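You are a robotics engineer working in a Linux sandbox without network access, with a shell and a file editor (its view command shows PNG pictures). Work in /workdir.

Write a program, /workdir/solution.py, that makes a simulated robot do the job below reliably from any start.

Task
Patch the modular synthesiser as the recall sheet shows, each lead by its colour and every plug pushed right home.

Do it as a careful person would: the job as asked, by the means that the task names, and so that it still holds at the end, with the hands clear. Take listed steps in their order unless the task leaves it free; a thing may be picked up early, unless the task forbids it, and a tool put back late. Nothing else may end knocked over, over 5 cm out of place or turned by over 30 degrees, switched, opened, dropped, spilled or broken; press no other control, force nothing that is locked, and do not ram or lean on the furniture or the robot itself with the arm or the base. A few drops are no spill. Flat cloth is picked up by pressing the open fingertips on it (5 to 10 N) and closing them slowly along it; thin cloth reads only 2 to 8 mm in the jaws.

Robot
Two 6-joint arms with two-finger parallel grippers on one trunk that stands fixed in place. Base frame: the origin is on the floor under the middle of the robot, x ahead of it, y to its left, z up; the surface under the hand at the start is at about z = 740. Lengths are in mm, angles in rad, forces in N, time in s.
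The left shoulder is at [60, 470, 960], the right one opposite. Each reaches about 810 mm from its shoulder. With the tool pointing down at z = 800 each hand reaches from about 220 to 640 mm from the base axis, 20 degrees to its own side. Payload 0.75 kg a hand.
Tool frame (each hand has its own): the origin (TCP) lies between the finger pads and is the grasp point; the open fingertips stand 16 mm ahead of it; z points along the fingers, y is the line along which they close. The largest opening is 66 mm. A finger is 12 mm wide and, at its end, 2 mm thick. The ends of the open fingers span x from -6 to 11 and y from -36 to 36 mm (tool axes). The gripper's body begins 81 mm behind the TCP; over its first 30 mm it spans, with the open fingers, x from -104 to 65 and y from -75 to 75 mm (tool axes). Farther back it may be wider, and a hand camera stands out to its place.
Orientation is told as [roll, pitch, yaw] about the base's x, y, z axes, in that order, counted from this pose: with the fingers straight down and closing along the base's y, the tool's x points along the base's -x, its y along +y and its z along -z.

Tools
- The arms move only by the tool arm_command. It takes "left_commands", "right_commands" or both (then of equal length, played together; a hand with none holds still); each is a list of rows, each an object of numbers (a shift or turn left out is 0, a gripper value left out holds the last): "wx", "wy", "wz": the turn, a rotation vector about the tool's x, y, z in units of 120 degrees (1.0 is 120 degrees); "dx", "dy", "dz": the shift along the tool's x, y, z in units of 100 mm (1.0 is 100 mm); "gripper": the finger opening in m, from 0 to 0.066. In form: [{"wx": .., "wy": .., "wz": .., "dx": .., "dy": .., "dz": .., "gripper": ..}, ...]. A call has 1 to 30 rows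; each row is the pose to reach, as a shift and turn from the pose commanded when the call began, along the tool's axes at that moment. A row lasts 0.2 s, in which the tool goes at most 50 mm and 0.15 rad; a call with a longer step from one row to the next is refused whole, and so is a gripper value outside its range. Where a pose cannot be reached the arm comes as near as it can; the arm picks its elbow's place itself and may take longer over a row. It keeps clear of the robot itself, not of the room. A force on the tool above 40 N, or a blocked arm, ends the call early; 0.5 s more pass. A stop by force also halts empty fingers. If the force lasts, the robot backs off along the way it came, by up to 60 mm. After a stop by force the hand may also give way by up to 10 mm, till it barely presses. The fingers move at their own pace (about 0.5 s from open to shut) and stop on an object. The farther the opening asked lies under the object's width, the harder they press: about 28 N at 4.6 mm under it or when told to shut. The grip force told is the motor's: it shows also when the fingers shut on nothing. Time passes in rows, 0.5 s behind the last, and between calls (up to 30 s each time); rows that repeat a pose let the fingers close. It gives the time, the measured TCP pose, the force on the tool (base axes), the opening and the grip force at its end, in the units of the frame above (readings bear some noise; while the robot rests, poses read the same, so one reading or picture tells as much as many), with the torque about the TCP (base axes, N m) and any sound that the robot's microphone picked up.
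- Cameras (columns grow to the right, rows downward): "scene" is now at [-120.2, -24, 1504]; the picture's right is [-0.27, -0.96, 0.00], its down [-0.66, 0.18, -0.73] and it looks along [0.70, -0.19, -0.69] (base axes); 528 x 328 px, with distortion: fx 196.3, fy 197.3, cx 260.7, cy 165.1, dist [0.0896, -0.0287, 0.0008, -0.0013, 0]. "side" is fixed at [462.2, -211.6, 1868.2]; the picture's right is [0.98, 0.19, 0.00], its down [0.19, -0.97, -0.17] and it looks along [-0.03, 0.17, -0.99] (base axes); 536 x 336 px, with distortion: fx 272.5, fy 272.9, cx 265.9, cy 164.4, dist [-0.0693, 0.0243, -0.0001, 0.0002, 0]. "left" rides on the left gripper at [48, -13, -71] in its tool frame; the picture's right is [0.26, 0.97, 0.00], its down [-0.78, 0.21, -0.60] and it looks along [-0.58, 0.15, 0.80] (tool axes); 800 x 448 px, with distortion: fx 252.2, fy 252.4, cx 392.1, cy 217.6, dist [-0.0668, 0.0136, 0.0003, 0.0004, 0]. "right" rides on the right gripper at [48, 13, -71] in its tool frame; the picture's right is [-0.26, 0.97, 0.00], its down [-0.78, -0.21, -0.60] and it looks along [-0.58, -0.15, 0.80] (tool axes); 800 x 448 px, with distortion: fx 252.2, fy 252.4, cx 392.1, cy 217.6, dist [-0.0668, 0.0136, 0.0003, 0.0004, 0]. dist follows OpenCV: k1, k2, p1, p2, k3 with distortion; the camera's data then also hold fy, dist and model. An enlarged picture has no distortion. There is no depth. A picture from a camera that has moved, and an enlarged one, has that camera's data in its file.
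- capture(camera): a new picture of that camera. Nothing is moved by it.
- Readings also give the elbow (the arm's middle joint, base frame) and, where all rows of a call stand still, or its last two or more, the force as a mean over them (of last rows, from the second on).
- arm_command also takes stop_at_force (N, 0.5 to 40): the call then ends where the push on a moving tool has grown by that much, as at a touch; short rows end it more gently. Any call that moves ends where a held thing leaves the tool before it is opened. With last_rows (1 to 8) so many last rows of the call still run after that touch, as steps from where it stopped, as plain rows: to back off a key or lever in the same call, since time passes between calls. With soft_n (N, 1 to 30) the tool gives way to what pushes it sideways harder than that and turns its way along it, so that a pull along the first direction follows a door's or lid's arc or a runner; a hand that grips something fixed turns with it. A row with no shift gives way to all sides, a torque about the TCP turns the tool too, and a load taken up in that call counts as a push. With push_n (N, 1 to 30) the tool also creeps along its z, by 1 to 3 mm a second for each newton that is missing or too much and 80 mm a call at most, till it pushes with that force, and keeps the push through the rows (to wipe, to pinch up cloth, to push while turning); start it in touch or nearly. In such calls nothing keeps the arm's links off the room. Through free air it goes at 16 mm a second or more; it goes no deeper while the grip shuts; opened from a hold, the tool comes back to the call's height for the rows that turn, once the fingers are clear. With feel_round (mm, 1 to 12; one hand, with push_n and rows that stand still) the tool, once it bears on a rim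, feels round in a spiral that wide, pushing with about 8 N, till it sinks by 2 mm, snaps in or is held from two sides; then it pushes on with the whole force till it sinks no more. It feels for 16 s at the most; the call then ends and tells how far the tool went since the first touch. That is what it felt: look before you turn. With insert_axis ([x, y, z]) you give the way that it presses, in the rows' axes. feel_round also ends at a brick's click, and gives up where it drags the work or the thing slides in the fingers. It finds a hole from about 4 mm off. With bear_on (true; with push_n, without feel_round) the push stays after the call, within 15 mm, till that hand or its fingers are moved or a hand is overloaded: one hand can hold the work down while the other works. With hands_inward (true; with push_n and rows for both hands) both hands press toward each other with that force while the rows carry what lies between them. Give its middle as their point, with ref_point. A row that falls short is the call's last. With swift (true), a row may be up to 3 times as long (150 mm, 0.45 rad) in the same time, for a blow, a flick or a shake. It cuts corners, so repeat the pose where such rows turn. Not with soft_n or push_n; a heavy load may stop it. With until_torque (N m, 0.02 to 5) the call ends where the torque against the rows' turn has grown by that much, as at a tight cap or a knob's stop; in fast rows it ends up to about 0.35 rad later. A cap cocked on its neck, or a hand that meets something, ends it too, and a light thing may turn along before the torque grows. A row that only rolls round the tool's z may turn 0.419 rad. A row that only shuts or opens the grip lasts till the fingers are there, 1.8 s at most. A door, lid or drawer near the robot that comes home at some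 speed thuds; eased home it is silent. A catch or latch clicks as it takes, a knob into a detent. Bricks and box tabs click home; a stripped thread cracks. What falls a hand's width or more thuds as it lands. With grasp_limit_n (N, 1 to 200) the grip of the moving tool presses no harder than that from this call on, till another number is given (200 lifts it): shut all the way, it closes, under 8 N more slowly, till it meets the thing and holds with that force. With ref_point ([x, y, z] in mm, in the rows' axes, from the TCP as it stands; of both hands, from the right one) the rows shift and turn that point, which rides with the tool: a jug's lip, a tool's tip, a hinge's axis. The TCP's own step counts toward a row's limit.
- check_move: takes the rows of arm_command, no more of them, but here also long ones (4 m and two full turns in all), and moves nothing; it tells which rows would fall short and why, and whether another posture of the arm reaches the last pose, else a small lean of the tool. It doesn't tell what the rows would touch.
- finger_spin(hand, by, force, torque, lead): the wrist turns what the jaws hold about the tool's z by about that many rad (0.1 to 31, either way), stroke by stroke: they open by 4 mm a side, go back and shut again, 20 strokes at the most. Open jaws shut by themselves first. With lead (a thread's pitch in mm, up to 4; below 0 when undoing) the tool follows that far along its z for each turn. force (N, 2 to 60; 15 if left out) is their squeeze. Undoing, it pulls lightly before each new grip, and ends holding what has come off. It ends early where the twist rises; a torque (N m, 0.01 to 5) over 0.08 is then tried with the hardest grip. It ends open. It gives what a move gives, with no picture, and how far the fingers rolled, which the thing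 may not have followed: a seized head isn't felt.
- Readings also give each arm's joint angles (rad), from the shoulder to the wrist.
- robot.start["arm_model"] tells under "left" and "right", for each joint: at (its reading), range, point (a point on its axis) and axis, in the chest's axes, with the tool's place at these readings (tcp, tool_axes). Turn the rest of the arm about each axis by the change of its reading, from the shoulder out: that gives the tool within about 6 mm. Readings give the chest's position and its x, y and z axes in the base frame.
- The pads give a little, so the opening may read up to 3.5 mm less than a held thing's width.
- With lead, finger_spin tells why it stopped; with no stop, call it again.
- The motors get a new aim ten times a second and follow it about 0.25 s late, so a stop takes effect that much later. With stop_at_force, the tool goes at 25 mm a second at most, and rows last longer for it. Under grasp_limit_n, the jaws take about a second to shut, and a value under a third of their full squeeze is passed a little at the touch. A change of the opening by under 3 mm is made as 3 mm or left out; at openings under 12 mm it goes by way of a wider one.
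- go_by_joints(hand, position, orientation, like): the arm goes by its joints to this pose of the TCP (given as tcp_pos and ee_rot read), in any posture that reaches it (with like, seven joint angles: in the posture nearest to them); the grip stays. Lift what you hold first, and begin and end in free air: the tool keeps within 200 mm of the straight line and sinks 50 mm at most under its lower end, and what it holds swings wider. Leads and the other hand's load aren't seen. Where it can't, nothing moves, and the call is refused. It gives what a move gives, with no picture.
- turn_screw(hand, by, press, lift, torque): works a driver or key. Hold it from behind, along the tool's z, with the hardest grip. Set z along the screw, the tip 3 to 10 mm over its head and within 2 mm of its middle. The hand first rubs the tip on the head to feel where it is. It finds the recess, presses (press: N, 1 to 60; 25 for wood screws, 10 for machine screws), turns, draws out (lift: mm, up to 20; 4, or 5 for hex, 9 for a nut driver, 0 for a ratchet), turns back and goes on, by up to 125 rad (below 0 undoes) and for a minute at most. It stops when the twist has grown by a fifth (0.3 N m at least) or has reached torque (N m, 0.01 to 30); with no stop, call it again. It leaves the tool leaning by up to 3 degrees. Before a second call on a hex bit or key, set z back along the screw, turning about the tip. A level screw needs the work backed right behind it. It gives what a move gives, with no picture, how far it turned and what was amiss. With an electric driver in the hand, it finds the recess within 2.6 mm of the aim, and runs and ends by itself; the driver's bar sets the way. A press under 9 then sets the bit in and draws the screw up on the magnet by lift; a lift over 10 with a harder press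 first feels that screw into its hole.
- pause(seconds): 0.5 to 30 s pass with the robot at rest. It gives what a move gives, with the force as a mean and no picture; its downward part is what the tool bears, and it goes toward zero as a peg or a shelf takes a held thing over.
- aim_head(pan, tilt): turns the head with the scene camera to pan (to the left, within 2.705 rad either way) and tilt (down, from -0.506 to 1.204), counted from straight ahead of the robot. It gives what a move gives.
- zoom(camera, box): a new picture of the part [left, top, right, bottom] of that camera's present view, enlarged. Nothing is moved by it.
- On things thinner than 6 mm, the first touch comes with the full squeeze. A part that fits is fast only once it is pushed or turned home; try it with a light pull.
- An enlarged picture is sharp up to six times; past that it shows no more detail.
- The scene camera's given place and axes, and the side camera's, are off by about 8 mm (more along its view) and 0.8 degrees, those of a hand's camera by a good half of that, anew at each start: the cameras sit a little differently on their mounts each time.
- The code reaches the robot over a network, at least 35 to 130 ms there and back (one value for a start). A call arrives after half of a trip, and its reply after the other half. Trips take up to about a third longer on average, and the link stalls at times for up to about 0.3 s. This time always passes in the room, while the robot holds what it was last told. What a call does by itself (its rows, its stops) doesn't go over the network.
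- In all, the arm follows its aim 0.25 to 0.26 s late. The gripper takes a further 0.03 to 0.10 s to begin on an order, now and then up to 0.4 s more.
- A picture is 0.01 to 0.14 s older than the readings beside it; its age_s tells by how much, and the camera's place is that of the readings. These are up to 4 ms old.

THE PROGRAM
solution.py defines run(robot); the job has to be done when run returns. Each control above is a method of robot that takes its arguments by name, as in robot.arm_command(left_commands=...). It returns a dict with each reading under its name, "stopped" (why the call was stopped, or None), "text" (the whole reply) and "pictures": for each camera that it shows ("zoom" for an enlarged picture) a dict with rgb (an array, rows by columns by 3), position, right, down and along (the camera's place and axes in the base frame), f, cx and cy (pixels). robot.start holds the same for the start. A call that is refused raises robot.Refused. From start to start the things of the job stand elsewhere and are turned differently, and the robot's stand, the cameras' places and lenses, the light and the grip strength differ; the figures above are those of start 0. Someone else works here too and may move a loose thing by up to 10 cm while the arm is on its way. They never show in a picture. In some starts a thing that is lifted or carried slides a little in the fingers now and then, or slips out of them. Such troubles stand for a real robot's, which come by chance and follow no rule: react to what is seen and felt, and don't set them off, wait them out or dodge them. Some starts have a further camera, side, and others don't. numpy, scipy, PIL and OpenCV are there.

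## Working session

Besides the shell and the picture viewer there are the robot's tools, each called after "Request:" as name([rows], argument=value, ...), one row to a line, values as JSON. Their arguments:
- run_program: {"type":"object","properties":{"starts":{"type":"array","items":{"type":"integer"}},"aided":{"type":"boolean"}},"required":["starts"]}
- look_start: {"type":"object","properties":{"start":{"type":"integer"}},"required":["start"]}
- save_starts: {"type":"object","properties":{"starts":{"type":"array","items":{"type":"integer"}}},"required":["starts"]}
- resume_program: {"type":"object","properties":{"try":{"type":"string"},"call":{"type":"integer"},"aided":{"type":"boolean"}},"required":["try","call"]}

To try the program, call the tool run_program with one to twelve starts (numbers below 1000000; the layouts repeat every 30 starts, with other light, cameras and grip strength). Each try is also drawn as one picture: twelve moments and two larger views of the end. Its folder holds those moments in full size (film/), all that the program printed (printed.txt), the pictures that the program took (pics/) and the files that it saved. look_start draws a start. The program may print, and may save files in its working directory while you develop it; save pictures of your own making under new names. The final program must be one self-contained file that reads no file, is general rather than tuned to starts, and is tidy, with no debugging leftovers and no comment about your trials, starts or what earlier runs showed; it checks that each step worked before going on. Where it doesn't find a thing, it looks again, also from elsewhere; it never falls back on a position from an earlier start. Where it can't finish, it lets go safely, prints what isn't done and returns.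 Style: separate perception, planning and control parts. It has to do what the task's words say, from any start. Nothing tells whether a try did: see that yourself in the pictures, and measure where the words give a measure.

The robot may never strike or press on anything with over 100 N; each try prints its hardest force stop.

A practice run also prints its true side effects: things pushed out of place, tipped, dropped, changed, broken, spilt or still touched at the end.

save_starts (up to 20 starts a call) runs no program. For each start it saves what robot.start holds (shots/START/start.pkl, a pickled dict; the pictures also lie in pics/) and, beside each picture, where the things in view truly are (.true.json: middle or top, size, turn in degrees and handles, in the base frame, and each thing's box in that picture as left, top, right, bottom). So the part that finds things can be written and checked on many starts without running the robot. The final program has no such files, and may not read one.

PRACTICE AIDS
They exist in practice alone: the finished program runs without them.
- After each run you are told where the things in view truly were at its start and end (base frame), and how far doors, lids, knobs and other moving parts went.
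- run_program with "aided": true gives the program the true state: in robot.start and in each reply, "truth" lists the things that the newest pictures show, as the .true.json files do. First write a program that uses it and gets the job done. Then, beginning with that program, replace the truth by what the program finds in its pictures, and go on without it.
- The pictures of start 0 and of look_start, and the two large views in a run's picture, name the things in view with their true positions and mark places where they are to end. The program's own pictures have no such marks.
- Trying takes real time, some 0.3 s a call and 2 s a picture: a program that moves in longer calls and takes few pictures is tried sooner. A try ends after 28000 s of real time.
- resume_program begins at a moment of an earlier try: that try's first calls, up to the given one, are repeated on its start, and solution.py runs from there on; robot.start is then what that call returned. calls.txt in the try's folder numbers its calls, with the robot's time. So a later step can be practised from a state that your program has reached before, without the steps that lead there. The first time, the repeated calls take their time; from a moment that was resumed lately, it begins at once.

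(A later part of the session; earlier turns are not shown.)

View /workdir/runs/003_start0/film.png

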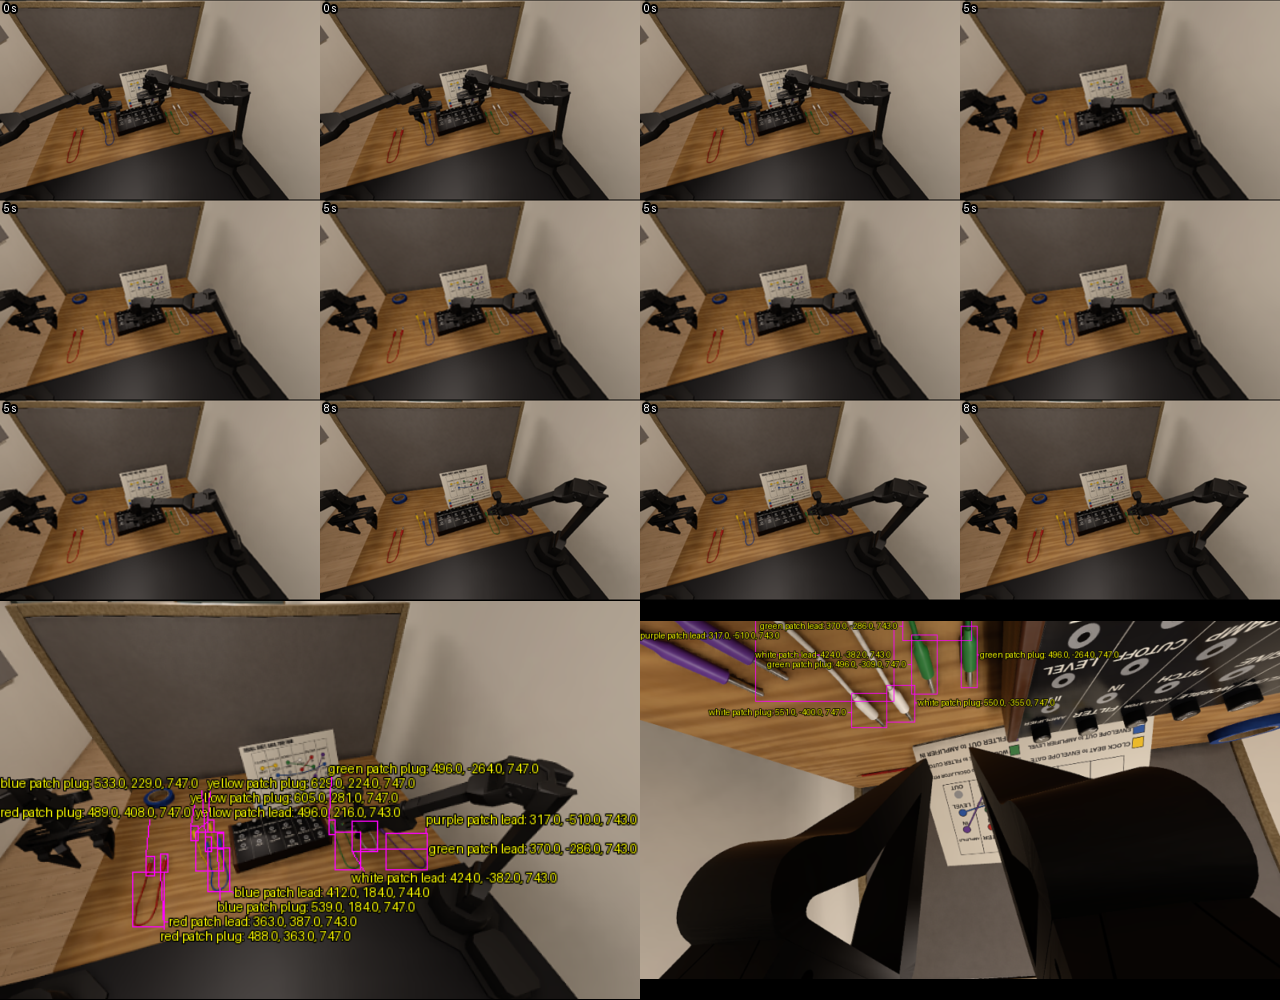

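View /workdir/runs/003_start0/pics/003_right.png

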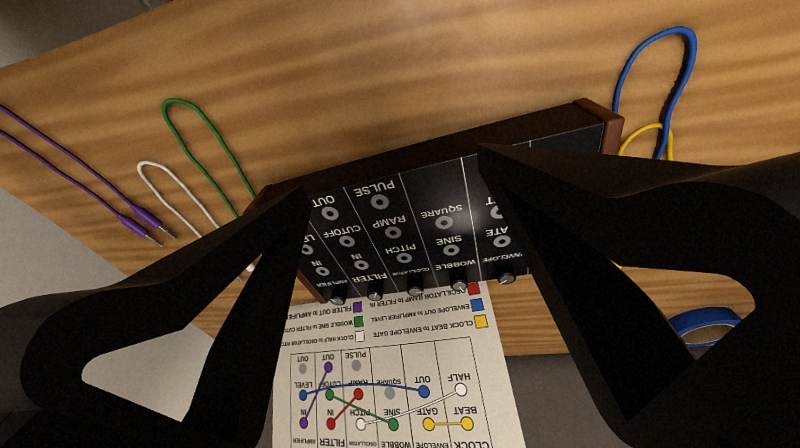

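View /workdir/runs/003_start0/pics/004_zoom.png

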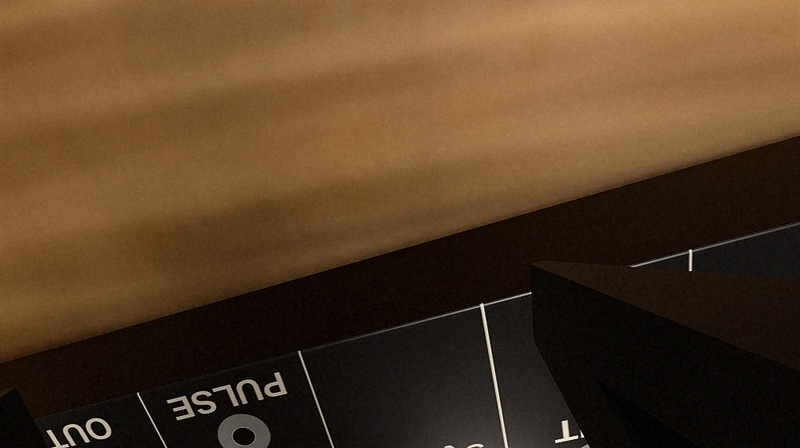

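View /workdir/runs/003_start0/pics/011_zoom.png

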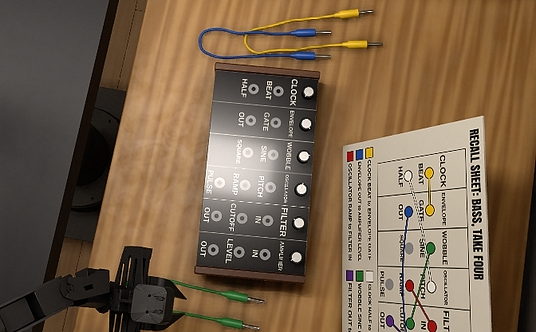

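```bash
cd /workdir; cat runs/003_start0/pics/004_zoom.json; echo; cat runs/003_start0/pics/003_right.json; echo; cat runs/003_start0/pics/011_zoom.json; file runs/003_start0/pics/*.png
```

```text
{"position": [281.2, -29.4, 1011.9], "right": [0.2509, 0.9677, -0.0248], "down": [0.7864, -0.1888, 0.5882], "along": [0.5645, -0.1671, -0.8083], "f": 733.0, "cx": 281.8, "cy": 481.7, "age_s": 0.024}
{"position": [280.9, -29.9, 1011.9], "right": [0.2488, 0.9682, -0.0255], "down": [0.787, -0.1868, 0.588], "along": [0.5645, -0.1663, -0.8085], "f": 252.2, "cx": 392.1, "cy": 217.6, "fy": 252.4, "dist": [-0.0668, 0.0136, 0.0003, 0.0004, 0], "model": "radial", "age_s": 0.044}
{"position": [462.2, -211.6, 1868.2], "right": [0.9817, 0.1904, 0.0], "down": [0.1876, -0.9675, -0.1692], "along": [-0.0322, 0.1661, -0.9856], "f": 640.8, "cx": 234.2, "cy": 152.3, "age_s": 0.102}bash: file: command not found
```

```bash
mkdir -p /workdir/dev; cd /workdir; cat > dev/kin.py <<'E'
import numpy as np, pickle, time
from scipy.spatial.transform import Rotation as Ro
np.set_printoptions(precision=2,suppress=True,linewidth=200)
R0=np.diag([-1.,1,-1])
def rot(v): return Ro.from_rotvec(v).as_matrix()
def rv(R): return Ro.from_matrix(R).as_rotvec()
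def unit(v): v=np.asarray(v,float); return v/np.linalg.norm(v)
def Rx(a): return rot([a,0,0])
def Ry(a): return rot([0,a,0])
def Rz(a): return rot([0,0,a])
def from_rpy(e): return Ro.from_euler('xyz',e).as_matrix()@R0
def to_rpy(R): return Ro.from_matrix(R@R0).as_euler('xyz')
L1=np.hypot(300,60);OFF=np.arctan2(60,300);L2=300.;L3=199.7
LO=np.array([-3.054,-1.815,0.035,-3.054,-1.8326,-3.054]);HI=np.array([3.054,1.2217,3.1066,3.054,2.199,3.054])
SG={'left':-1,'right':1}
def shoulder(h): return np.array([60,-470*SG[h],959.9])
def fk(h,q):
    s=SG[h]; A=Rz(s*q[0]); e=shoulder(h)+A@Ry(q[1]+OFF)@[0,0,L1]
    B=A@Ry(q[1]+q[2]); w=e+B@[0,0,L2]
    R=B@Rz(s*q[3])@Ry(q[4])@Rz(s*q[5])
    return w+R[:,2]*L3,R,e,w
def wrap(a): return (a+np.pi)%(2*np.pi)-np.pi
def ik(h,p,R):
    s=SG[h]; w=np.asarray(p)-R[:,2]*L3-shoulder(h); d=np.linalg.norm(w)
    if d>L1+L2-1: return []
    q0=np.arctan2(w[1],w[0]); r=np.hypot(w[0],w[1])
    a=np.arccos((L1**2+d*d-L2**2)/(2*L1*d)); b=np.arccos((L2**2+d*d-L1**2)/(2*L2*d)); t=np.arctan2(r,w[2])
    q1=t-a-OFF;q2=t+b-q1
    M=(Rz(q0)@Ry(q1+q2)).T@R
    q4=np.arccos(np.clip(M[2,2],-1,1));q3=np.arctan2(M[1,2],M[0,2]);q5=np.arctan2(M[2,1],-M[2,0])
    return [np.array([s*q0,q1,q2,s*wrap(q3+k*np.pi),q4*(1-2*k),s*wrap(q5+k*np.pi)]) for k in (0,1)]
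def margin(q): return min((q-LO).min(),(HI-q).min())
def q6(r,h): return np.delete(np.array(r[h+'_joint angles']),2)
def cam_in_tool(h):
    s=SG[h]; al=unit([-0.5792,-0.1552*s,0.8003]); rt=unit([-0.2588*s,0.9659,0]); dn=np.cross(al,rt)
    return np.array([48,12.7*s,-70.8]),np.c_[rt,dn,al]
def look_pose(h,eye,target,down):
    al=unit(np.subtract(target,eye)); rt=unit(np.cross(down,al)); dn=np.cross(al,rt)
    c,C=cam_in_tool(h); R=np.c_[rt,dn,al]@C.T
    return np.asarray(eye)-R@c,R
def best_look(h,eye,target):
    al=unit(np.subtract(target,eye)); d0=unit(np.cross(al,[0.3,1,0.01])); out=[]
    for a in np.radians(np.arange(0,360,10)):
        p,R=look_pose(h,eye,target,rot(al*a)@d0)
        for q in ik(h,p,R):
            if margin(q)>0.05: out.append((abs(q[3])+0.5*abs(q[5])-min(margin(q),0.4)*3,p,R,q))
    return min(out,key=lambda x:x[0])[1:] if out else None
class Bot:
    def __init__(s,robot): s.r=robot; s.last=robot.start; s.log=[]
    def keep(s,r):
        if 'left_tcp_pos' in r: s.last=r
        return r
    def pose(s,h): return np.array(s.last[h+'_tcp_pos']),from_rpy(s.last[h+'_ee_rot'])
    def jump(s,h,p,R,q=None):
        k={} if q is None else dict(like=[float(x) for x in np.insert(q,2,0)])
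        return s.keep(s.r.go_by_joints(hand=h,position=[float(x) for x in p],orientation=[float(x) for x in to_rpy(R)],**k))
    def rows(s,h,p,R,step=40,turn=0.13,grip=None):
        p0,Ra=s.pose(h); d=Ra.T@(np.asarray(p)-p0); w=rv(Ra.T@R)
        n=int(max(1,np.ceil(np.linalg.norm(d)/step),np.ceil(np.linalg.norm(w)/turn)))
        out=[]
        for i in range(1,n+1):
            a=d*i/n/100;b=w*i/n/np.radians(120)
            row=dict(dx=a[0],dy=a[1],dz=a[2],wx=b[0],wy=b[1],wz=b[2])
            if grip is not None: row['gripper']=grip/1000
            out.append({k:float(v) for k,v in row.items()})
        return out
    def cmd(s,h,rows,**k): return s.keep(s.r.arm_command(**{h+'_commands':rows},**k))
    def move(s,h,p,R,step=40,turn=0.13,grip=None,**k): return s.cmd(h,s.rows(h,p,R,step,turn,grip),**k)
    def grip(s,h,g,n=3,**k): return s.cmd(h,[dict(gripper=g/1000)]*n,**k)
    def pause(s,t): return s.keep(s.r.pause(seconds=t))
    def pic(s,c,box=None,tag=''):
        r=s.r.capture(camera=c) if box is None else s.r.zoom(camera=c,box=[int(x) for x in box])
        p=list(r['pictures'].values())[0]; s.log.append(dict(tag=tag,cam=c,pic=p,state={k:v for k,v in s.last.items() if k not in('pictures','truth')},truth=r.get('truth'))); return p
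    def show(s,h,tag=''):
        r=s.last; print(tag,'t',r['t'],h,r[h+'_tcp_pos'],r[h+'_ee_rot'],'F',r[h+'_contact_force'],'gap',r[h+'_finger_gap'],r[h+'_grip_force'],'stop',r['stopped'])
        for l in r['text'].split('\n'):
            if not l.startswith(('left_','right_','t:','chest','head')) and 'joints allow' not in l: print('   >',l)
    def save(s): pickle.dump(s.log,open('log.pkl','wb'))
E
cat > tmp/t.py <<'E'
import sys; sys.path.insert(0,'dev')
from kin import *
for i in (0,9,23):
  s=pickle.load(open(f'shots/{i}/start.pkl','rb'))
  for h in SG:
    q=q6(s,h);p,R,e,w=fk(h,q);print(p,s[h+'_tcp_pos'],to_rpy(R)*100,s[h+'_ee_rot'],e,ik(h,p,R),q)
    P=s['pictures'][h];C=R.T@np.c_[P['right'],P['down'],P['along']];print(R.T@(P['position']-p),rv(cam_in_tool(h)[1].T@C)*57.3)
for e,t in [([400,-60,1050],[420,-60,800]),([400,60,1000],[420,0,800]),([330,-100,1000],[420,-60,800]),([480,-290,900],[496,-290,747])]:
  print(best_look('right',e,t))
E
python3 tmp/t.py
```

```text
[335.82 107.12 973.4 ] [335.8, 107.2, 973.9] [ 1.73  1.58 -0.46] [0.018, 0.014, -0.005] [ 159.3   339.59 1218.23] [array([0.92, 0.37, 1.35, 0.  , 1.44, 0.92]), array([ 0.92,  0.37,  1.35, -3.14, -1.44, -2.23])] [0.92 0.37 1.35 0.   1.44 0.92]
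[ 49.09 -12.8  -71.37] [ 0.13 -0.16  0.09]
[ 330.51 -122.81 1033.99] [330.2, -123.3, 1034.2] [-1.63  1.55  0.59] [-0.017, 0.014, 0.005] [ 148.99 -355.99 1229.5 ] [array([0.91, 0.29, 1.26, 0.  , 1.61, 0.9 ]), array([ 0.91,  0.29,  1.26, -3.14, -1.61, -2.24])] [0.91 0.29 1.26 0.   1.61 0.9 ]
[ 48.52  12.14 -70.78] [ 0.18  0.03 -0.11]
[ 460.99  312.19 1002.59] [460.7, 312.7, 1003.0] [ 0.63  2.16 -0.17] [0.007, 0.021, 0.0] [ 187.55  419.94 1233.44] [array([0.37, 0.27, 1.41, 0.  , 1.49, 0.37]), array([ 0.37,  0.27,  1.41, -3.14, -1.49, -2.77])] [0.37 0.27 1.41 0.   1.49 0.37]
[ 47.42 -12.03 -71.18] [ 0.19 -0.05  0.17]
[ 343.56  -75.15 1012.17] [343.7, -75.9, 1012.8] [-1.97  1.44  0.69] [-0.019, 0.014, 0.005] [ 171.57 -314.64 1198.67] [array([0.95, 0.48, 1.05, 0.  , 1.64, 0.94]), array([ 0.95,  0.48,  1.05, -3.14, -1.64, -2.2 ])] [0.95 0.48 1.05 0.   1.64 0.94]
[ 47.79  12.47 -71.21] [ 0.25  0.08 -0.  ]
[344.32 693.87 973.22] [343.6, 693.5, 973.0] [-1.63  2.08  0.18] [-0.016, 0.021, 0.002] [ 121.89  518.73 1255.53] [array([-0.67,  0.06,  1.79, -0.  ,  1.32, -0.67]), array([-0.67,  0.06,  1.79,  3.14, -1.32,  2.48])] [-0.67  0.06  1.79  0.    1.32 -0.67]
[ 48.13 -12.64 -70.8 ] [ 0.2  -0.08  0.19]
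[ 434.46 -263.48  994.4 ] [433.9, -263.6, 994.5] [-0.93  1.7   0.49] [-0.008, 0.018, 0.005] [ 177.59 -405.15 1234.8 ] [array([0.5 , 0.26, 1.45, 0.  , 1.45, 0.5 ]), array([ 0.5 ,  0.26,  1.45, -3.14, -1.45, -2.64])] [0.5  0.26 1.45 0.   1.45 0.5 ]
[ 48.51  12.76 -70.91] [ 0.18  0.13 -0.01]
(array([404.81, -58.25, 963.68]), array([[-0.82,  0.4 , -0.42],
       [ 0.25,  0.9 ,  0.36],
       [ 0.52,  0.19, -0.84]]), array([0.67, 0.74, 0.86, 0.57, 1.64, 1.05]))
(array([408.34,  37.89, 916.82]), array([[-0.33,  0.94,  0.06],
       [ 0.89,  0.29,  0.34],
       [ 0.31,  0.17, -0.94]]), array([0.92, 0.78, 0.88, 0.17, 1.16, 2.12]))
(array([362.86, -85.86, 921.27]), array([[-0.64, -0.76, -0.11],
       [-0.74,  0.65, -0.19],
       [ 0.21, -0.04, -0.98]]), array([ 0.92,  0.67,  1.03, -0.03,  1.65,  0.05]))
(array([ 486.28, -290.  ,  813.75]), array([[-0.81, -0.28, -0.51],
       [-0.3 ,  0.95, -0.03],
       [ 0.5 ,  0.13, -0.86]]), array([0.34, 0.95, 0.97, 0.14, 1.75, 0.01]))
```

```bash
cd /workdir; cat > dev/ex2.py <<'E'
def run(robot):
    b=Bot(robot); t0=time.time()
    try:
        b.jump('left',[350,420,1000],R0); b.grip('left',0); b.grip('right',0)
        for h in ['right','left']:
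            s=SG[h]
            for e,t in [([420,-60,1060],[470,-54,790]),([440,-54-140*s,980],[480,-54-60*s,790]),([330,-54,960],[460,-54,790])]:
                p,R,q=best_look(h,e,t)
                b.jump(h,p,R,q); b.pause(1); b.show(h); b.pic(h,tag='panel'); b.pic(h,[200,0,600,224+20],tag='panel'); b.pic(h,[200,150,600,394],tag='panel')
            b.jump(h,[350,-420*s,1000],R0)
        h='right'
        p,R,q=best_look(h,[470,-290,900],[500,-290,747]); b.jump(h,p,R,q); b.grip(h,66); b.pause(1); b.show(h); b.pic(h,tag='plug');b.pic(h,[300,130,500,270],tag='plug')
        p,R,q=best_look(h,[500,-150,1050],[700,-150,850]); b.jump(h,p,R,q); b.pause(1); b.show(h); b.pic(h,tag='sheet');b.pic(h,[250,60,550,330],tag='sheet')
        b.jump(h,[400,-100,1000],R0); b.grip(h,14)
        p,R,q=best_look('left',[400,200,1050],[400,-100,1080]); b.jump('left',p,R,q); b.pause(1); b.pic('left',[250,100,550,330],tag='grip')
        b.jump(h,[400,-100,1000],Rz(1.57)@R0);b.pause(1); b.pic('left',[250,100,550,330],tag='grip')
    finally:
        print(time.time()-t0); b.save()
E
cat dev/kin.py dev/ex2.py > solution.py
```

```text
(no output)
```

Request:
run_program(starts=[0], aided=true)

```text
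start 0: the program ran to its end; ended at 52 s after 52 calls; force stops 0; side effects: none; picture: runs/004_start0/film.png
truly, at the start (base frame, mm): yellow patch lead middle [496.0, 216.0, 743.0]; yellow patch plug middle [605.0, 281.0, 747.0], turned 108.0 degrees; yellow patch plug middle [629.0, 224.0, 747.0], turned 102.0 degrees; white patch lead middle [424.0, -382.0, 743.0]; white patch plug middle [550.0, -355.0, 747.0], turned 92.0 degrees; white patch plug middle [551.0, -400.0, 747.0], turned 92.0 degrees; blue patch lead middle [412.0, 184.0, 744.0]; blue patch plug middle [533.0, 229.0, 747.0], turned 101.0 degrees; blue patch plug middle [539.0, 184.0, 747.0], turned 99.0 degrees; green patch lead middle [370.0, -286.0, 743.0]; green patch plug middle [496.0, -264.0, 747.0], turned 89.0 degrees; green patch plug middle [496.0, -309.0, 747.0], turned 89.0 degrees; red patch lead middle [363.0, 387.0, 743.0]; red patch plug middle [489.0, 408.0, 747.0], turned 89.0 degrees; red patch plug middle [488.0, 363.0, 747.0], turned 89.0 degrees; purple patch lead middle [317.0, -510.0, 743.0]
truly, at the end (base frame, mm): yellow patch lead middle [496.0, 216.0, 743.0]; yellow patch plug middle [605.0, 281.0, 747.0], turned 108.0 degrees; yellow patch plug middle [629.0, 224.0, 747.0], turned 102.0 degrees; white patch lead middle [424.0, -382.0, 743.0]; white patch plug middle [550.0, -355.0, 747.0], turned 92.0 degrees; white patch plug middle [551.0, -400.0, 747.0], turned 92.0 degrees; blue patch lead middle [412.0, 184.0, 744.0]; blue patch plug middle [533.0, 229.0, 747.0], turned 101.0 degrees; blue patch plug middle [539.0, 184.0, 747.0], turned 99.0 degrees; green patch lead middle [370.0, -286.0, 743.0]; green patch plug middle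 [496.0, -264.0, 747.0], turned 89.0 degrees; green patch plug middle [496.0, -309.0, 747.0], turned 89.0 degrees; red patch lead middle [363.0, 387.0, 743.0]; red patch plug middle [489.0, 408.0, 747.0], turned 89.0 degrees; red patch plug middle [488.0, 363.0, 747.0], turned 89.0 degrees; purple patch lead middle [317.0, -510.0, 743.0]
 t 7.5 right [433.1, -58.2, 964.3] [0.25, 0.452, -0.278] F [-4.7, -3.3, -1.1] gap 0.0 20.8 stop None
 t 11.3 right [451.9, -165.3, 881.3] [0.145, 0.215, 1.243] F [3.4, 0.9, -1.2] gap 0.0 20.8 stop None
 t 14.8 right [377.5, -57.9, 869.3] [-0.087, 0.043, 0.353] F [3.4, 4.4, -1.4] gap 0.0 21.1 stop None
 t 20.9 left [435.3, -56.8, 960.3] [-0.396, 0.571, 1.538] F [-2.7, 3.0, -0.4] gap 0.0 20.6 stop None
 t 26.2 left [455.8, 60.2, 890.1] [0.215, 0.393, -2.023] F [-3.1, 4.1, 0.0] gap 0.0 20.7 stop None
 t 30.4 left [379.8, -50.7, 865.5] [-0.337, -0.002, 0.246] F [1.2, -2.1, -0.6] gap 0.0 21.3 stop None
 t 37.6 right [480.5, -293.5, 806.9] [0.106, 0.455, 0.339] F [-1.4, -0.7, 1.1] gap 66.0 0.1 stop None
 t 40.8 right [558.0, -149.4, 962.0] [0.096, -0.12, 0.094] F [3.4, 2.0, -1.0] gap 66.0 0.1 stop None
48.82068157196045
```

```bash
cd /workdir; ls runs/*/ | tail; ls runs/004*/pics/*.png
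```

```text
solution.py

runs/004_start0/:
calls.txt
film
film.png
log.pkl
pics
printed.txt
solution.py
runs/004_start0/pics/000_left.png
runs/004_start0/pics/000_right.png
runs/004_start0/pics/000_scene.png
runs/004_start0/pics/000_side.png
runs/004_start0/pics/007_right.png
runs/004_start0/pics/008_zoom.png
runs/004_start0/pics/009_zoom.png
runs/004_start0/pics/013_right.png
runs/004_start0/pics/014_zoom.png
runs/004_start0/pics/015_zoom.png
runs/004_start0/pics/018_right.png
runs/004_start0/pics/019_zoom.png
runs/004_start0/pics/020_zoom.png
runs/004_start0/pics/025_left.png
runs/004_start0/pics/026_zoom.png
runs/004_start0/pics/027_zoom.png
runs/004_start0/pics/031_left.png
runs/004_start0/pics/032_zoom.png
runs/004_start0/pics/033_zoom.png
runs/004_start0/pics/037_left.png
runs/004_start0/pics/038_zoom.png
runs/004_start0/pics/039_zoom.png
runs/004_start0/pics/045_right.png
runs/004_start0/pics/046_zoom.png
runs/004_start0/pics/049_right.png
runs/004_start0/pics/050_zoom.png
runs/004_start0/pics/057_zoom.png
runs/004_start0/pics/060_zoom.png
```

```bash
cd /workdir; cat > dev/mont.py <<'E'
import sys, cv2, numpy as np, os
def mont(files,out,cols=2,w=800):
    ims=[]
    for f in files:
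        im=cv2.imread(f) if isinstance(f,str) else f
        h=int(w*448/800); s=min(w/im.shape[1],h/im.shape[0]); im=cv2.resize(im,(int(im.shape[1]*s),int(im.shape[0]*s)),interpolation=cv2.INTER_AREA)
        c=np.zeros((h,w,3),np.uint8); c[:im.shape[0],:im.shape[1]]=im
        if isinstance(f,str): cv2.putText(c,os.path.basename(f)[:-4],(4,16),0,0.55,(0,255,255),2)
        ims.append(c)
    while len(ims)%cols: ims.append(np.zeros_like(ims[0]))
    cv2.imwrite(out,np.vstack([np.hstack(ims[i:i+cols]) for i in range(0,len(ims),cols)]))
if __name__=='__main__':
    import glob
    d=glob.glob('runs/'+sys.argv[1]+'*')[0]; cols=int(sys.argv[2]); w=int(sys.argv[3])
    fs=[]
    for a in sys.argv[4:]:
        if a=='all': fs+=sorted(glob.glob(f'{d}/pics/*.png'),key=lambda f:int(os.path.basename(f).split('_')[0]))[4:]
        elif '-' in a:
            lo,hi=map(int,a.split('-')); fs+=[f for f in sorted(glob.glob(f'{d}/pics/*.png'),key=lambda f:int(os.path.basename(f).split('_')[0])) if lo<=int(os.path.basename(f).split('_')[0])<=hi]
        else: fs+=sorted(glob.glob(f'{d}/pics/{int(a):03d}_*.png'))
    mont(fs,'tmp/m.png',cols,w)
E
python3 dev/mont.py 004 2 800 7 8 45 46 49 50 57 60
```

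```text
(no output)
```

View /workdir/tmp/m.png

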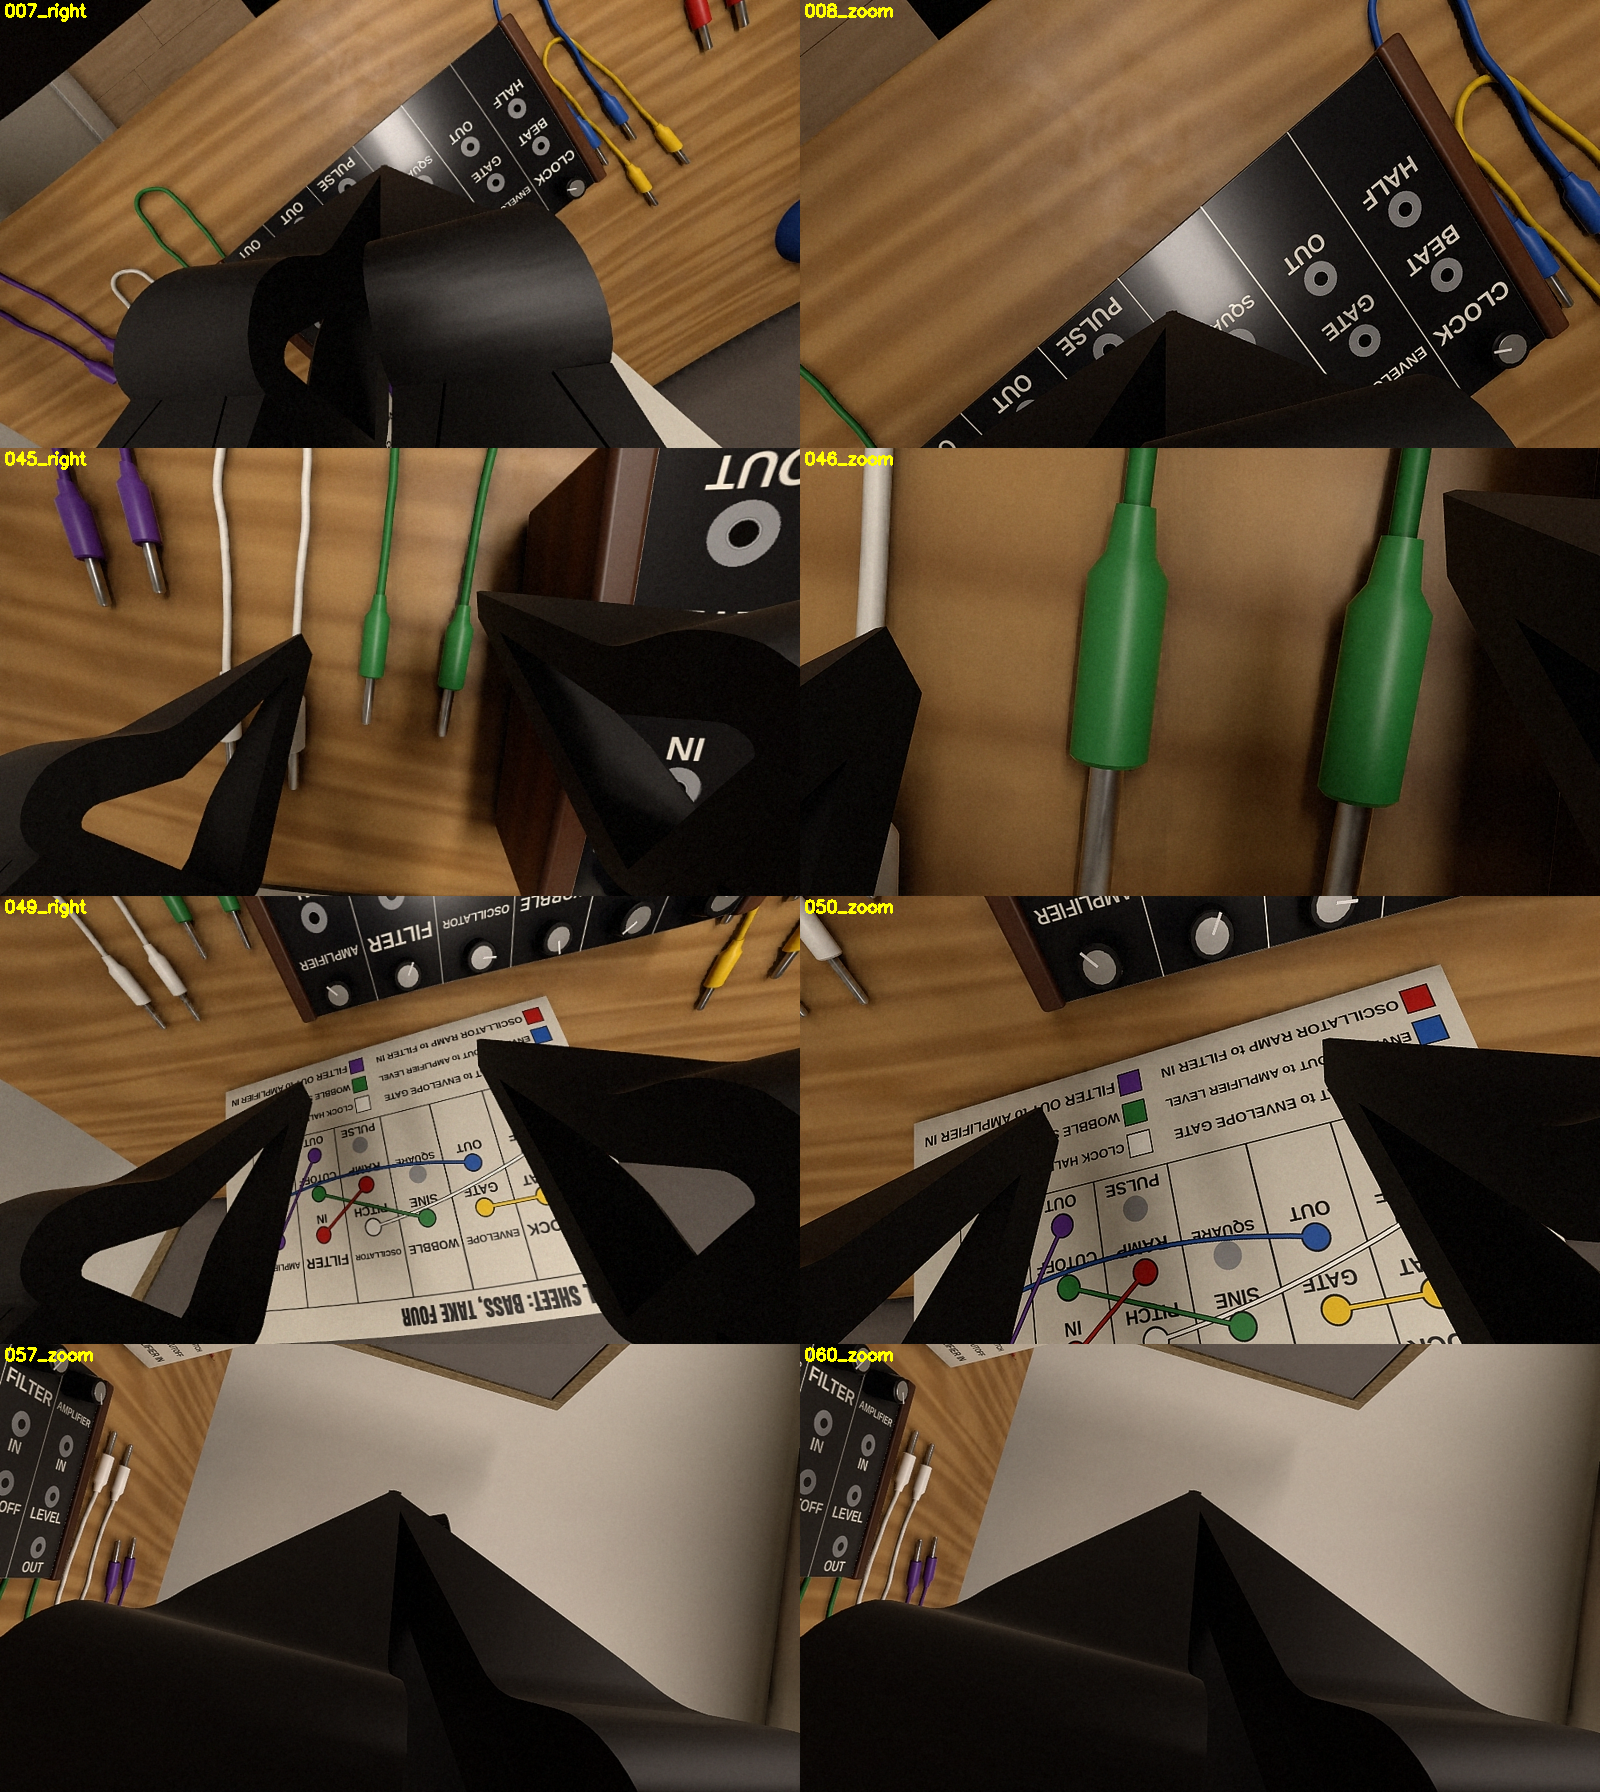

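```bash
cd /workdir; cat >> dev/kin.py <<'E'
def aim(h,eye,target,px=(392,100),azs=None):
    c,C=cam_in_tool(h); ray=C@unit([(px[0]-392)/252,(px[1]-217.6)/252,1]); al=unit(np.subtract(target,eye))
    Ra=Ro.align_vectors([al],[ray])[0].as_matrix(); out=[]
    for a in np.radians(np.arange(0,360,10)):
        R=rot(al*a)@Ra; p=np.asarray(eye)-R@c
        for q in ik(h,p,R):
            if margin(q)>0.05: out.append((abs(q[3])+0.5*abs(q[5])-min(margin(q),0.4)*3,p,R,q))
    return min(out,key=lambda x:x[0])[1:] if out else None
E
cat > dev/ex3.py <<'E'
def run(robot):
    b=Bot(robot); t0=time.time()
    try:
        b.jump('left',[350,420,1000],R0)
        for h in ['right']:
            s=SG[h]
            for p,R in [([500,-54,1080],Ry(0.3)@R0),([520,-54,960],Ry(0.25)@R0),([480,-54,1000],Rz(0.9)@Ry(0.3)@R0),([480,-30,960],Rz(1.57)@Ry(0.)@R0),([540,-54,900],Ry(0.)@R0)]:
                try: b.jump(h,p,R)
                except robot.Refused as e: print(e); continue
                b.pause(1); b.show(h); b.pic(h,tag='panel'); b.pic(h,[150,0,650,280],tag='panel')
        h='right'
        b.jump(h,[400,-100,1000],R0); b.grip(h,14)
        p,R,q=aim('left',[400,250,1080],[400,-100,1080]); b.jump('left',p,R,q); b.pause(1); b.pic('left',[260,20,520,180],tag='grip')
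        b.jump(h,[400,-100,1000],Rz(1.57)@R0);b.pause(1); b.pic('left',[260,20,520,180],tag='grip')
        b.jump(h,[400,-100,1000],Rz(-1.57)@R0);b.pause(1); b.pic('left',[260,20,520,180],tag='grip')
    finally:
        print(time.time()-t0); b.save()
E
cat dev/kin.py dev/ex3.py > solution.py
```

```text
(no output)
```

Request:
run_program(starts=[0])

```text
start 0: the program ran to its end; ended at 18 s after 17 calls; force stops 0; side effects: none; picture: runs/005_start0/film.png
truly, at the start (base frame, mm): yellow patch lead middle [496.0, 216.0, 743.0]; yellow patch plug middle [605.0, 281.0, 747.0], turned 108.0 degrees; yellow patch plug middle [629.0, 224.0, 747.0], turned 102.0 degrees; white patch lead middle [424.0, -382.0, 743.0]; white patch plug middle [550.0, -355.0, 747.0], turned 92.0 degrees; white patch plug middle [551.0, -400.0, 747.0], turned 92.0 degrees; blue patch lead middle [412.0, 184.0, 744.0]; blue patch plug middle [533.0, 229.0, 747.0], turned 101.0 degrees; blue patch plug middle [539.0, 184.0, 747.0], turned 99.0 degrees; green patch lead middle [370.0, -286.0, 743.0]; green patch plug middle [496.0, -264.0, 747.0], turned 89.0 degrees; green patch plug middle [496.0, -309.0, 747.0], turned 89.0 degrees; red patch lead middle [363.0, 387.0, 743.0]; red patch plug middle [489.0, 408.0, 747.0], turned 89.0 degrees; red patch plug middle [488.0, 363.0, 747.0], turned 89.0 degrees; purple patch lead middle [317.0, -510.0, 743.0]
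truly, at the end (base frame, mm): yellow patch lead middle [496.0, 216.0, 743.0]; yellow patch plug middle [605.0, 281.0, 747.0], turned 108.0 degrees; yellow patch plug middle [629.0, 224.0, 747.0], turned 102.0 degrees; white patch lead middle [424.0, -382.0, 743.0]; white patch plug middle [550.0, -355.0, 747.0], turned 92.0 degrees; white patch plug middle [551.0, -400.0, 747.0], turned 92.0 degrees; blue patch lead middle [412.0, 184.0, 744.0]; blue patch plug middle [533.0, 229.0, 747.0], turned 101.0 degrees; blue patch plug middle [539.0, 184.0, 747.0], turned 99.0 degrees; green patch lead middle [370.0, -286.0, 743.0]; green patch plug middle [496.0, -264.0, 747.0], turned 89.0 degrees; green patch plug middle [496.0, -309.0, 747.0], turned 89.0 degrees; red patch lead middle [363.0, 387.0, 743.0]; red patch plug middle [489.0, 408.0, 747.0], turned 89.0 degrees; red patch plug middle [488.0, 363.0, 747.0], turned 89.0 degrees; purple patch lead middle [317.0, -510.0, 743.0]
it found no way there; nothing moved
it found no way there; nothing moved
it found no way there; nothing moved
it found no way there; nothing moved
it found no way there; nothing moved
12.558220624923706
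```

```bash
cd /workdir; python3 dev/mont.py 005 3 640 all
```

```text
(no output)
```

View /workdir/tmp/m.png

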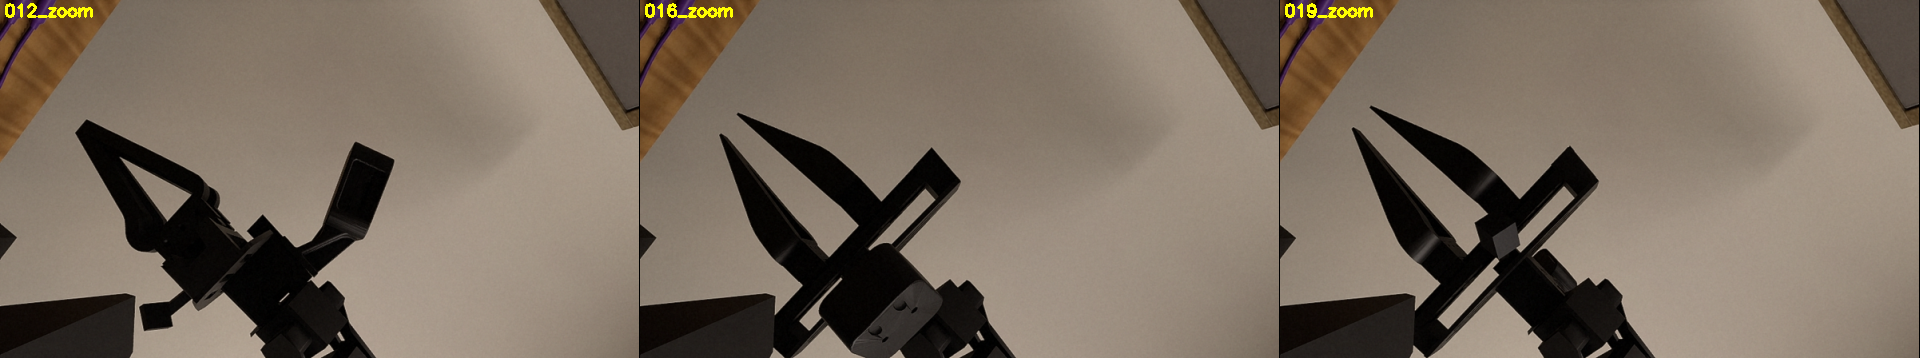

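```bash
cd /workdir; cat > dev/ex4.py <<'E'
def run(robot):
    b=Bot(robot); t0=time.time(); rng=np.random.default_rng(1)
    try:
        b.jump('left',[330,450,1000],R0)
        for h in ['right','left']:
            s=SG[h]; n=0
            while n<12:
                az=np.radians(rng.uniform(-10,95))*s; tilt=np.radians(rng.uniform(0,50)); roll=rng.choice([0,0,np.pi])+rng.uniform(-.7,.7)
                R=Rz(az)@Ry(-tilt)@R0@Rz(roll); c,C=cam_in_tool(h)
                ray=R@C@unit([0,-0.42,1]); eye=np.array([470,-54,795])-ray*rng.uniform(170,330); p=eye-R@c
                if p[2]<880 or eye[2]<900: continue
                qs=[q for q in ik(h,p,R) if margin(q)>0.1 and abs(q[3])<1.7]
                if not qs: continue
                try:
                    b.jump(h,p+[0,0,0],R,qs[0])
                except robot.Refused as e: print(e); continue
                n+=1; b.pause(1); b.pic(h,tag='panel')
                if n<4: b.pic(h,[190,0,600,230],tag='panelz')
            b.jump(h,[330,-450*s,1000],R0)
        b.pic('side',[225,115,335,235],tag='side')
    finally:
        print(time.time()-t0); b.save()
E
cat dev/kin.py dev/ex4.py > solution.py
```

```text
(no output)
```

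Request:
run_program(starts=[0], aided=true)

```text
start 0: the program ran to its end; ended at 100 s after 82 calls; force stops 0; side effects: none; picture: runs/006_start0/film.png
truly, at the start (base frame, mm): yellow patch lead middle [496.0, 216.0, 743.0]; yellow patch plug middle [605.0, 281.0, 747.0], turned 108.0 degrees; yellow patch plug middle [629.0, 224.0, 747.0], turned 102.0 degrees; white patch lead middle [424.0, -382.0, 743.0]; white patch plug middle [550.0, -355.0, 747.0], turned 92.0 degrees; white patch plug middle [551.0, -400.0, 747.0], turned 92.0 degrees; blue patch lead middle [412.0, 184.0, 744.0]; blue patch plug middle [533.0, 229.0, 747.0], turned 101.0 degrees; blue patch plug middle [539.0, 184.0, 747.0], turned 99.0 degrees; green patch lead middle [370.0, -286.0, 743.0]; green patch plug middle [496.0, -264.0, 747.0], turned 89.0 degrees; green patch plug middle [496.0, -309.0, 747.0], turned 89.0 degrees; red patch lead middle [363.0, 387.0, 743.0]; red patch plug middle [489.0, 408.0, 747.0], turned 89.0 degrees; red patch plug middle [488.0, 363.0, 747.0], turned 89.0 degrees; purple patch lead middle [317.0, -510.0, 743.0]
truly, at the end (base frame, mm): yellow patch lead middle [496.0, 216.0, 743.0]; yellow patch plug middle [605.0, 281.0, 747.0], turned 108.0 degrees; yellow patch plug middle [629.0, 224.0, 747.0], turned 102.0 degrees; white patch lead middle [424.0, -382.0, 743.0]; white patch plug middle [550.0, -355.0, 747.0], turned 92.0 degrees; white patch plug middle [551.0, -400.0, 747.0], turned 92.0 degrees; blue patch lead middle [412.0, 184.0, 744.0]; blue patch plug middle [533.0, 229.0, 747.0], turned 101.0 degrees; blue patch plug middle [539.0, 184.0, 747.0], turned 99.0 degrees; green patch lead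 middle [370.0, -286.0, 743.0]; green patch plug middle [496.0, -264.0, 747.0], turned 89.0 degrees; green patch plug middle [496.0, -309.0, 747.0], turned 89.0 degrees; red patch lead middle [363.0, 387.0, 743.0]; red patch plug middle [489.0, 408.0, 747.0], turned 89.0 degrees; red patch plug middle [488.0, 363.0, 747.0], turned 89.0 degrees; purple patch lead middle [317.0, -510.0, 743.0]
70.99815940856934
```

```bash
cd /workdir; python3 dev/mont.py 006 4 450 all
```

```text
(no output)
```

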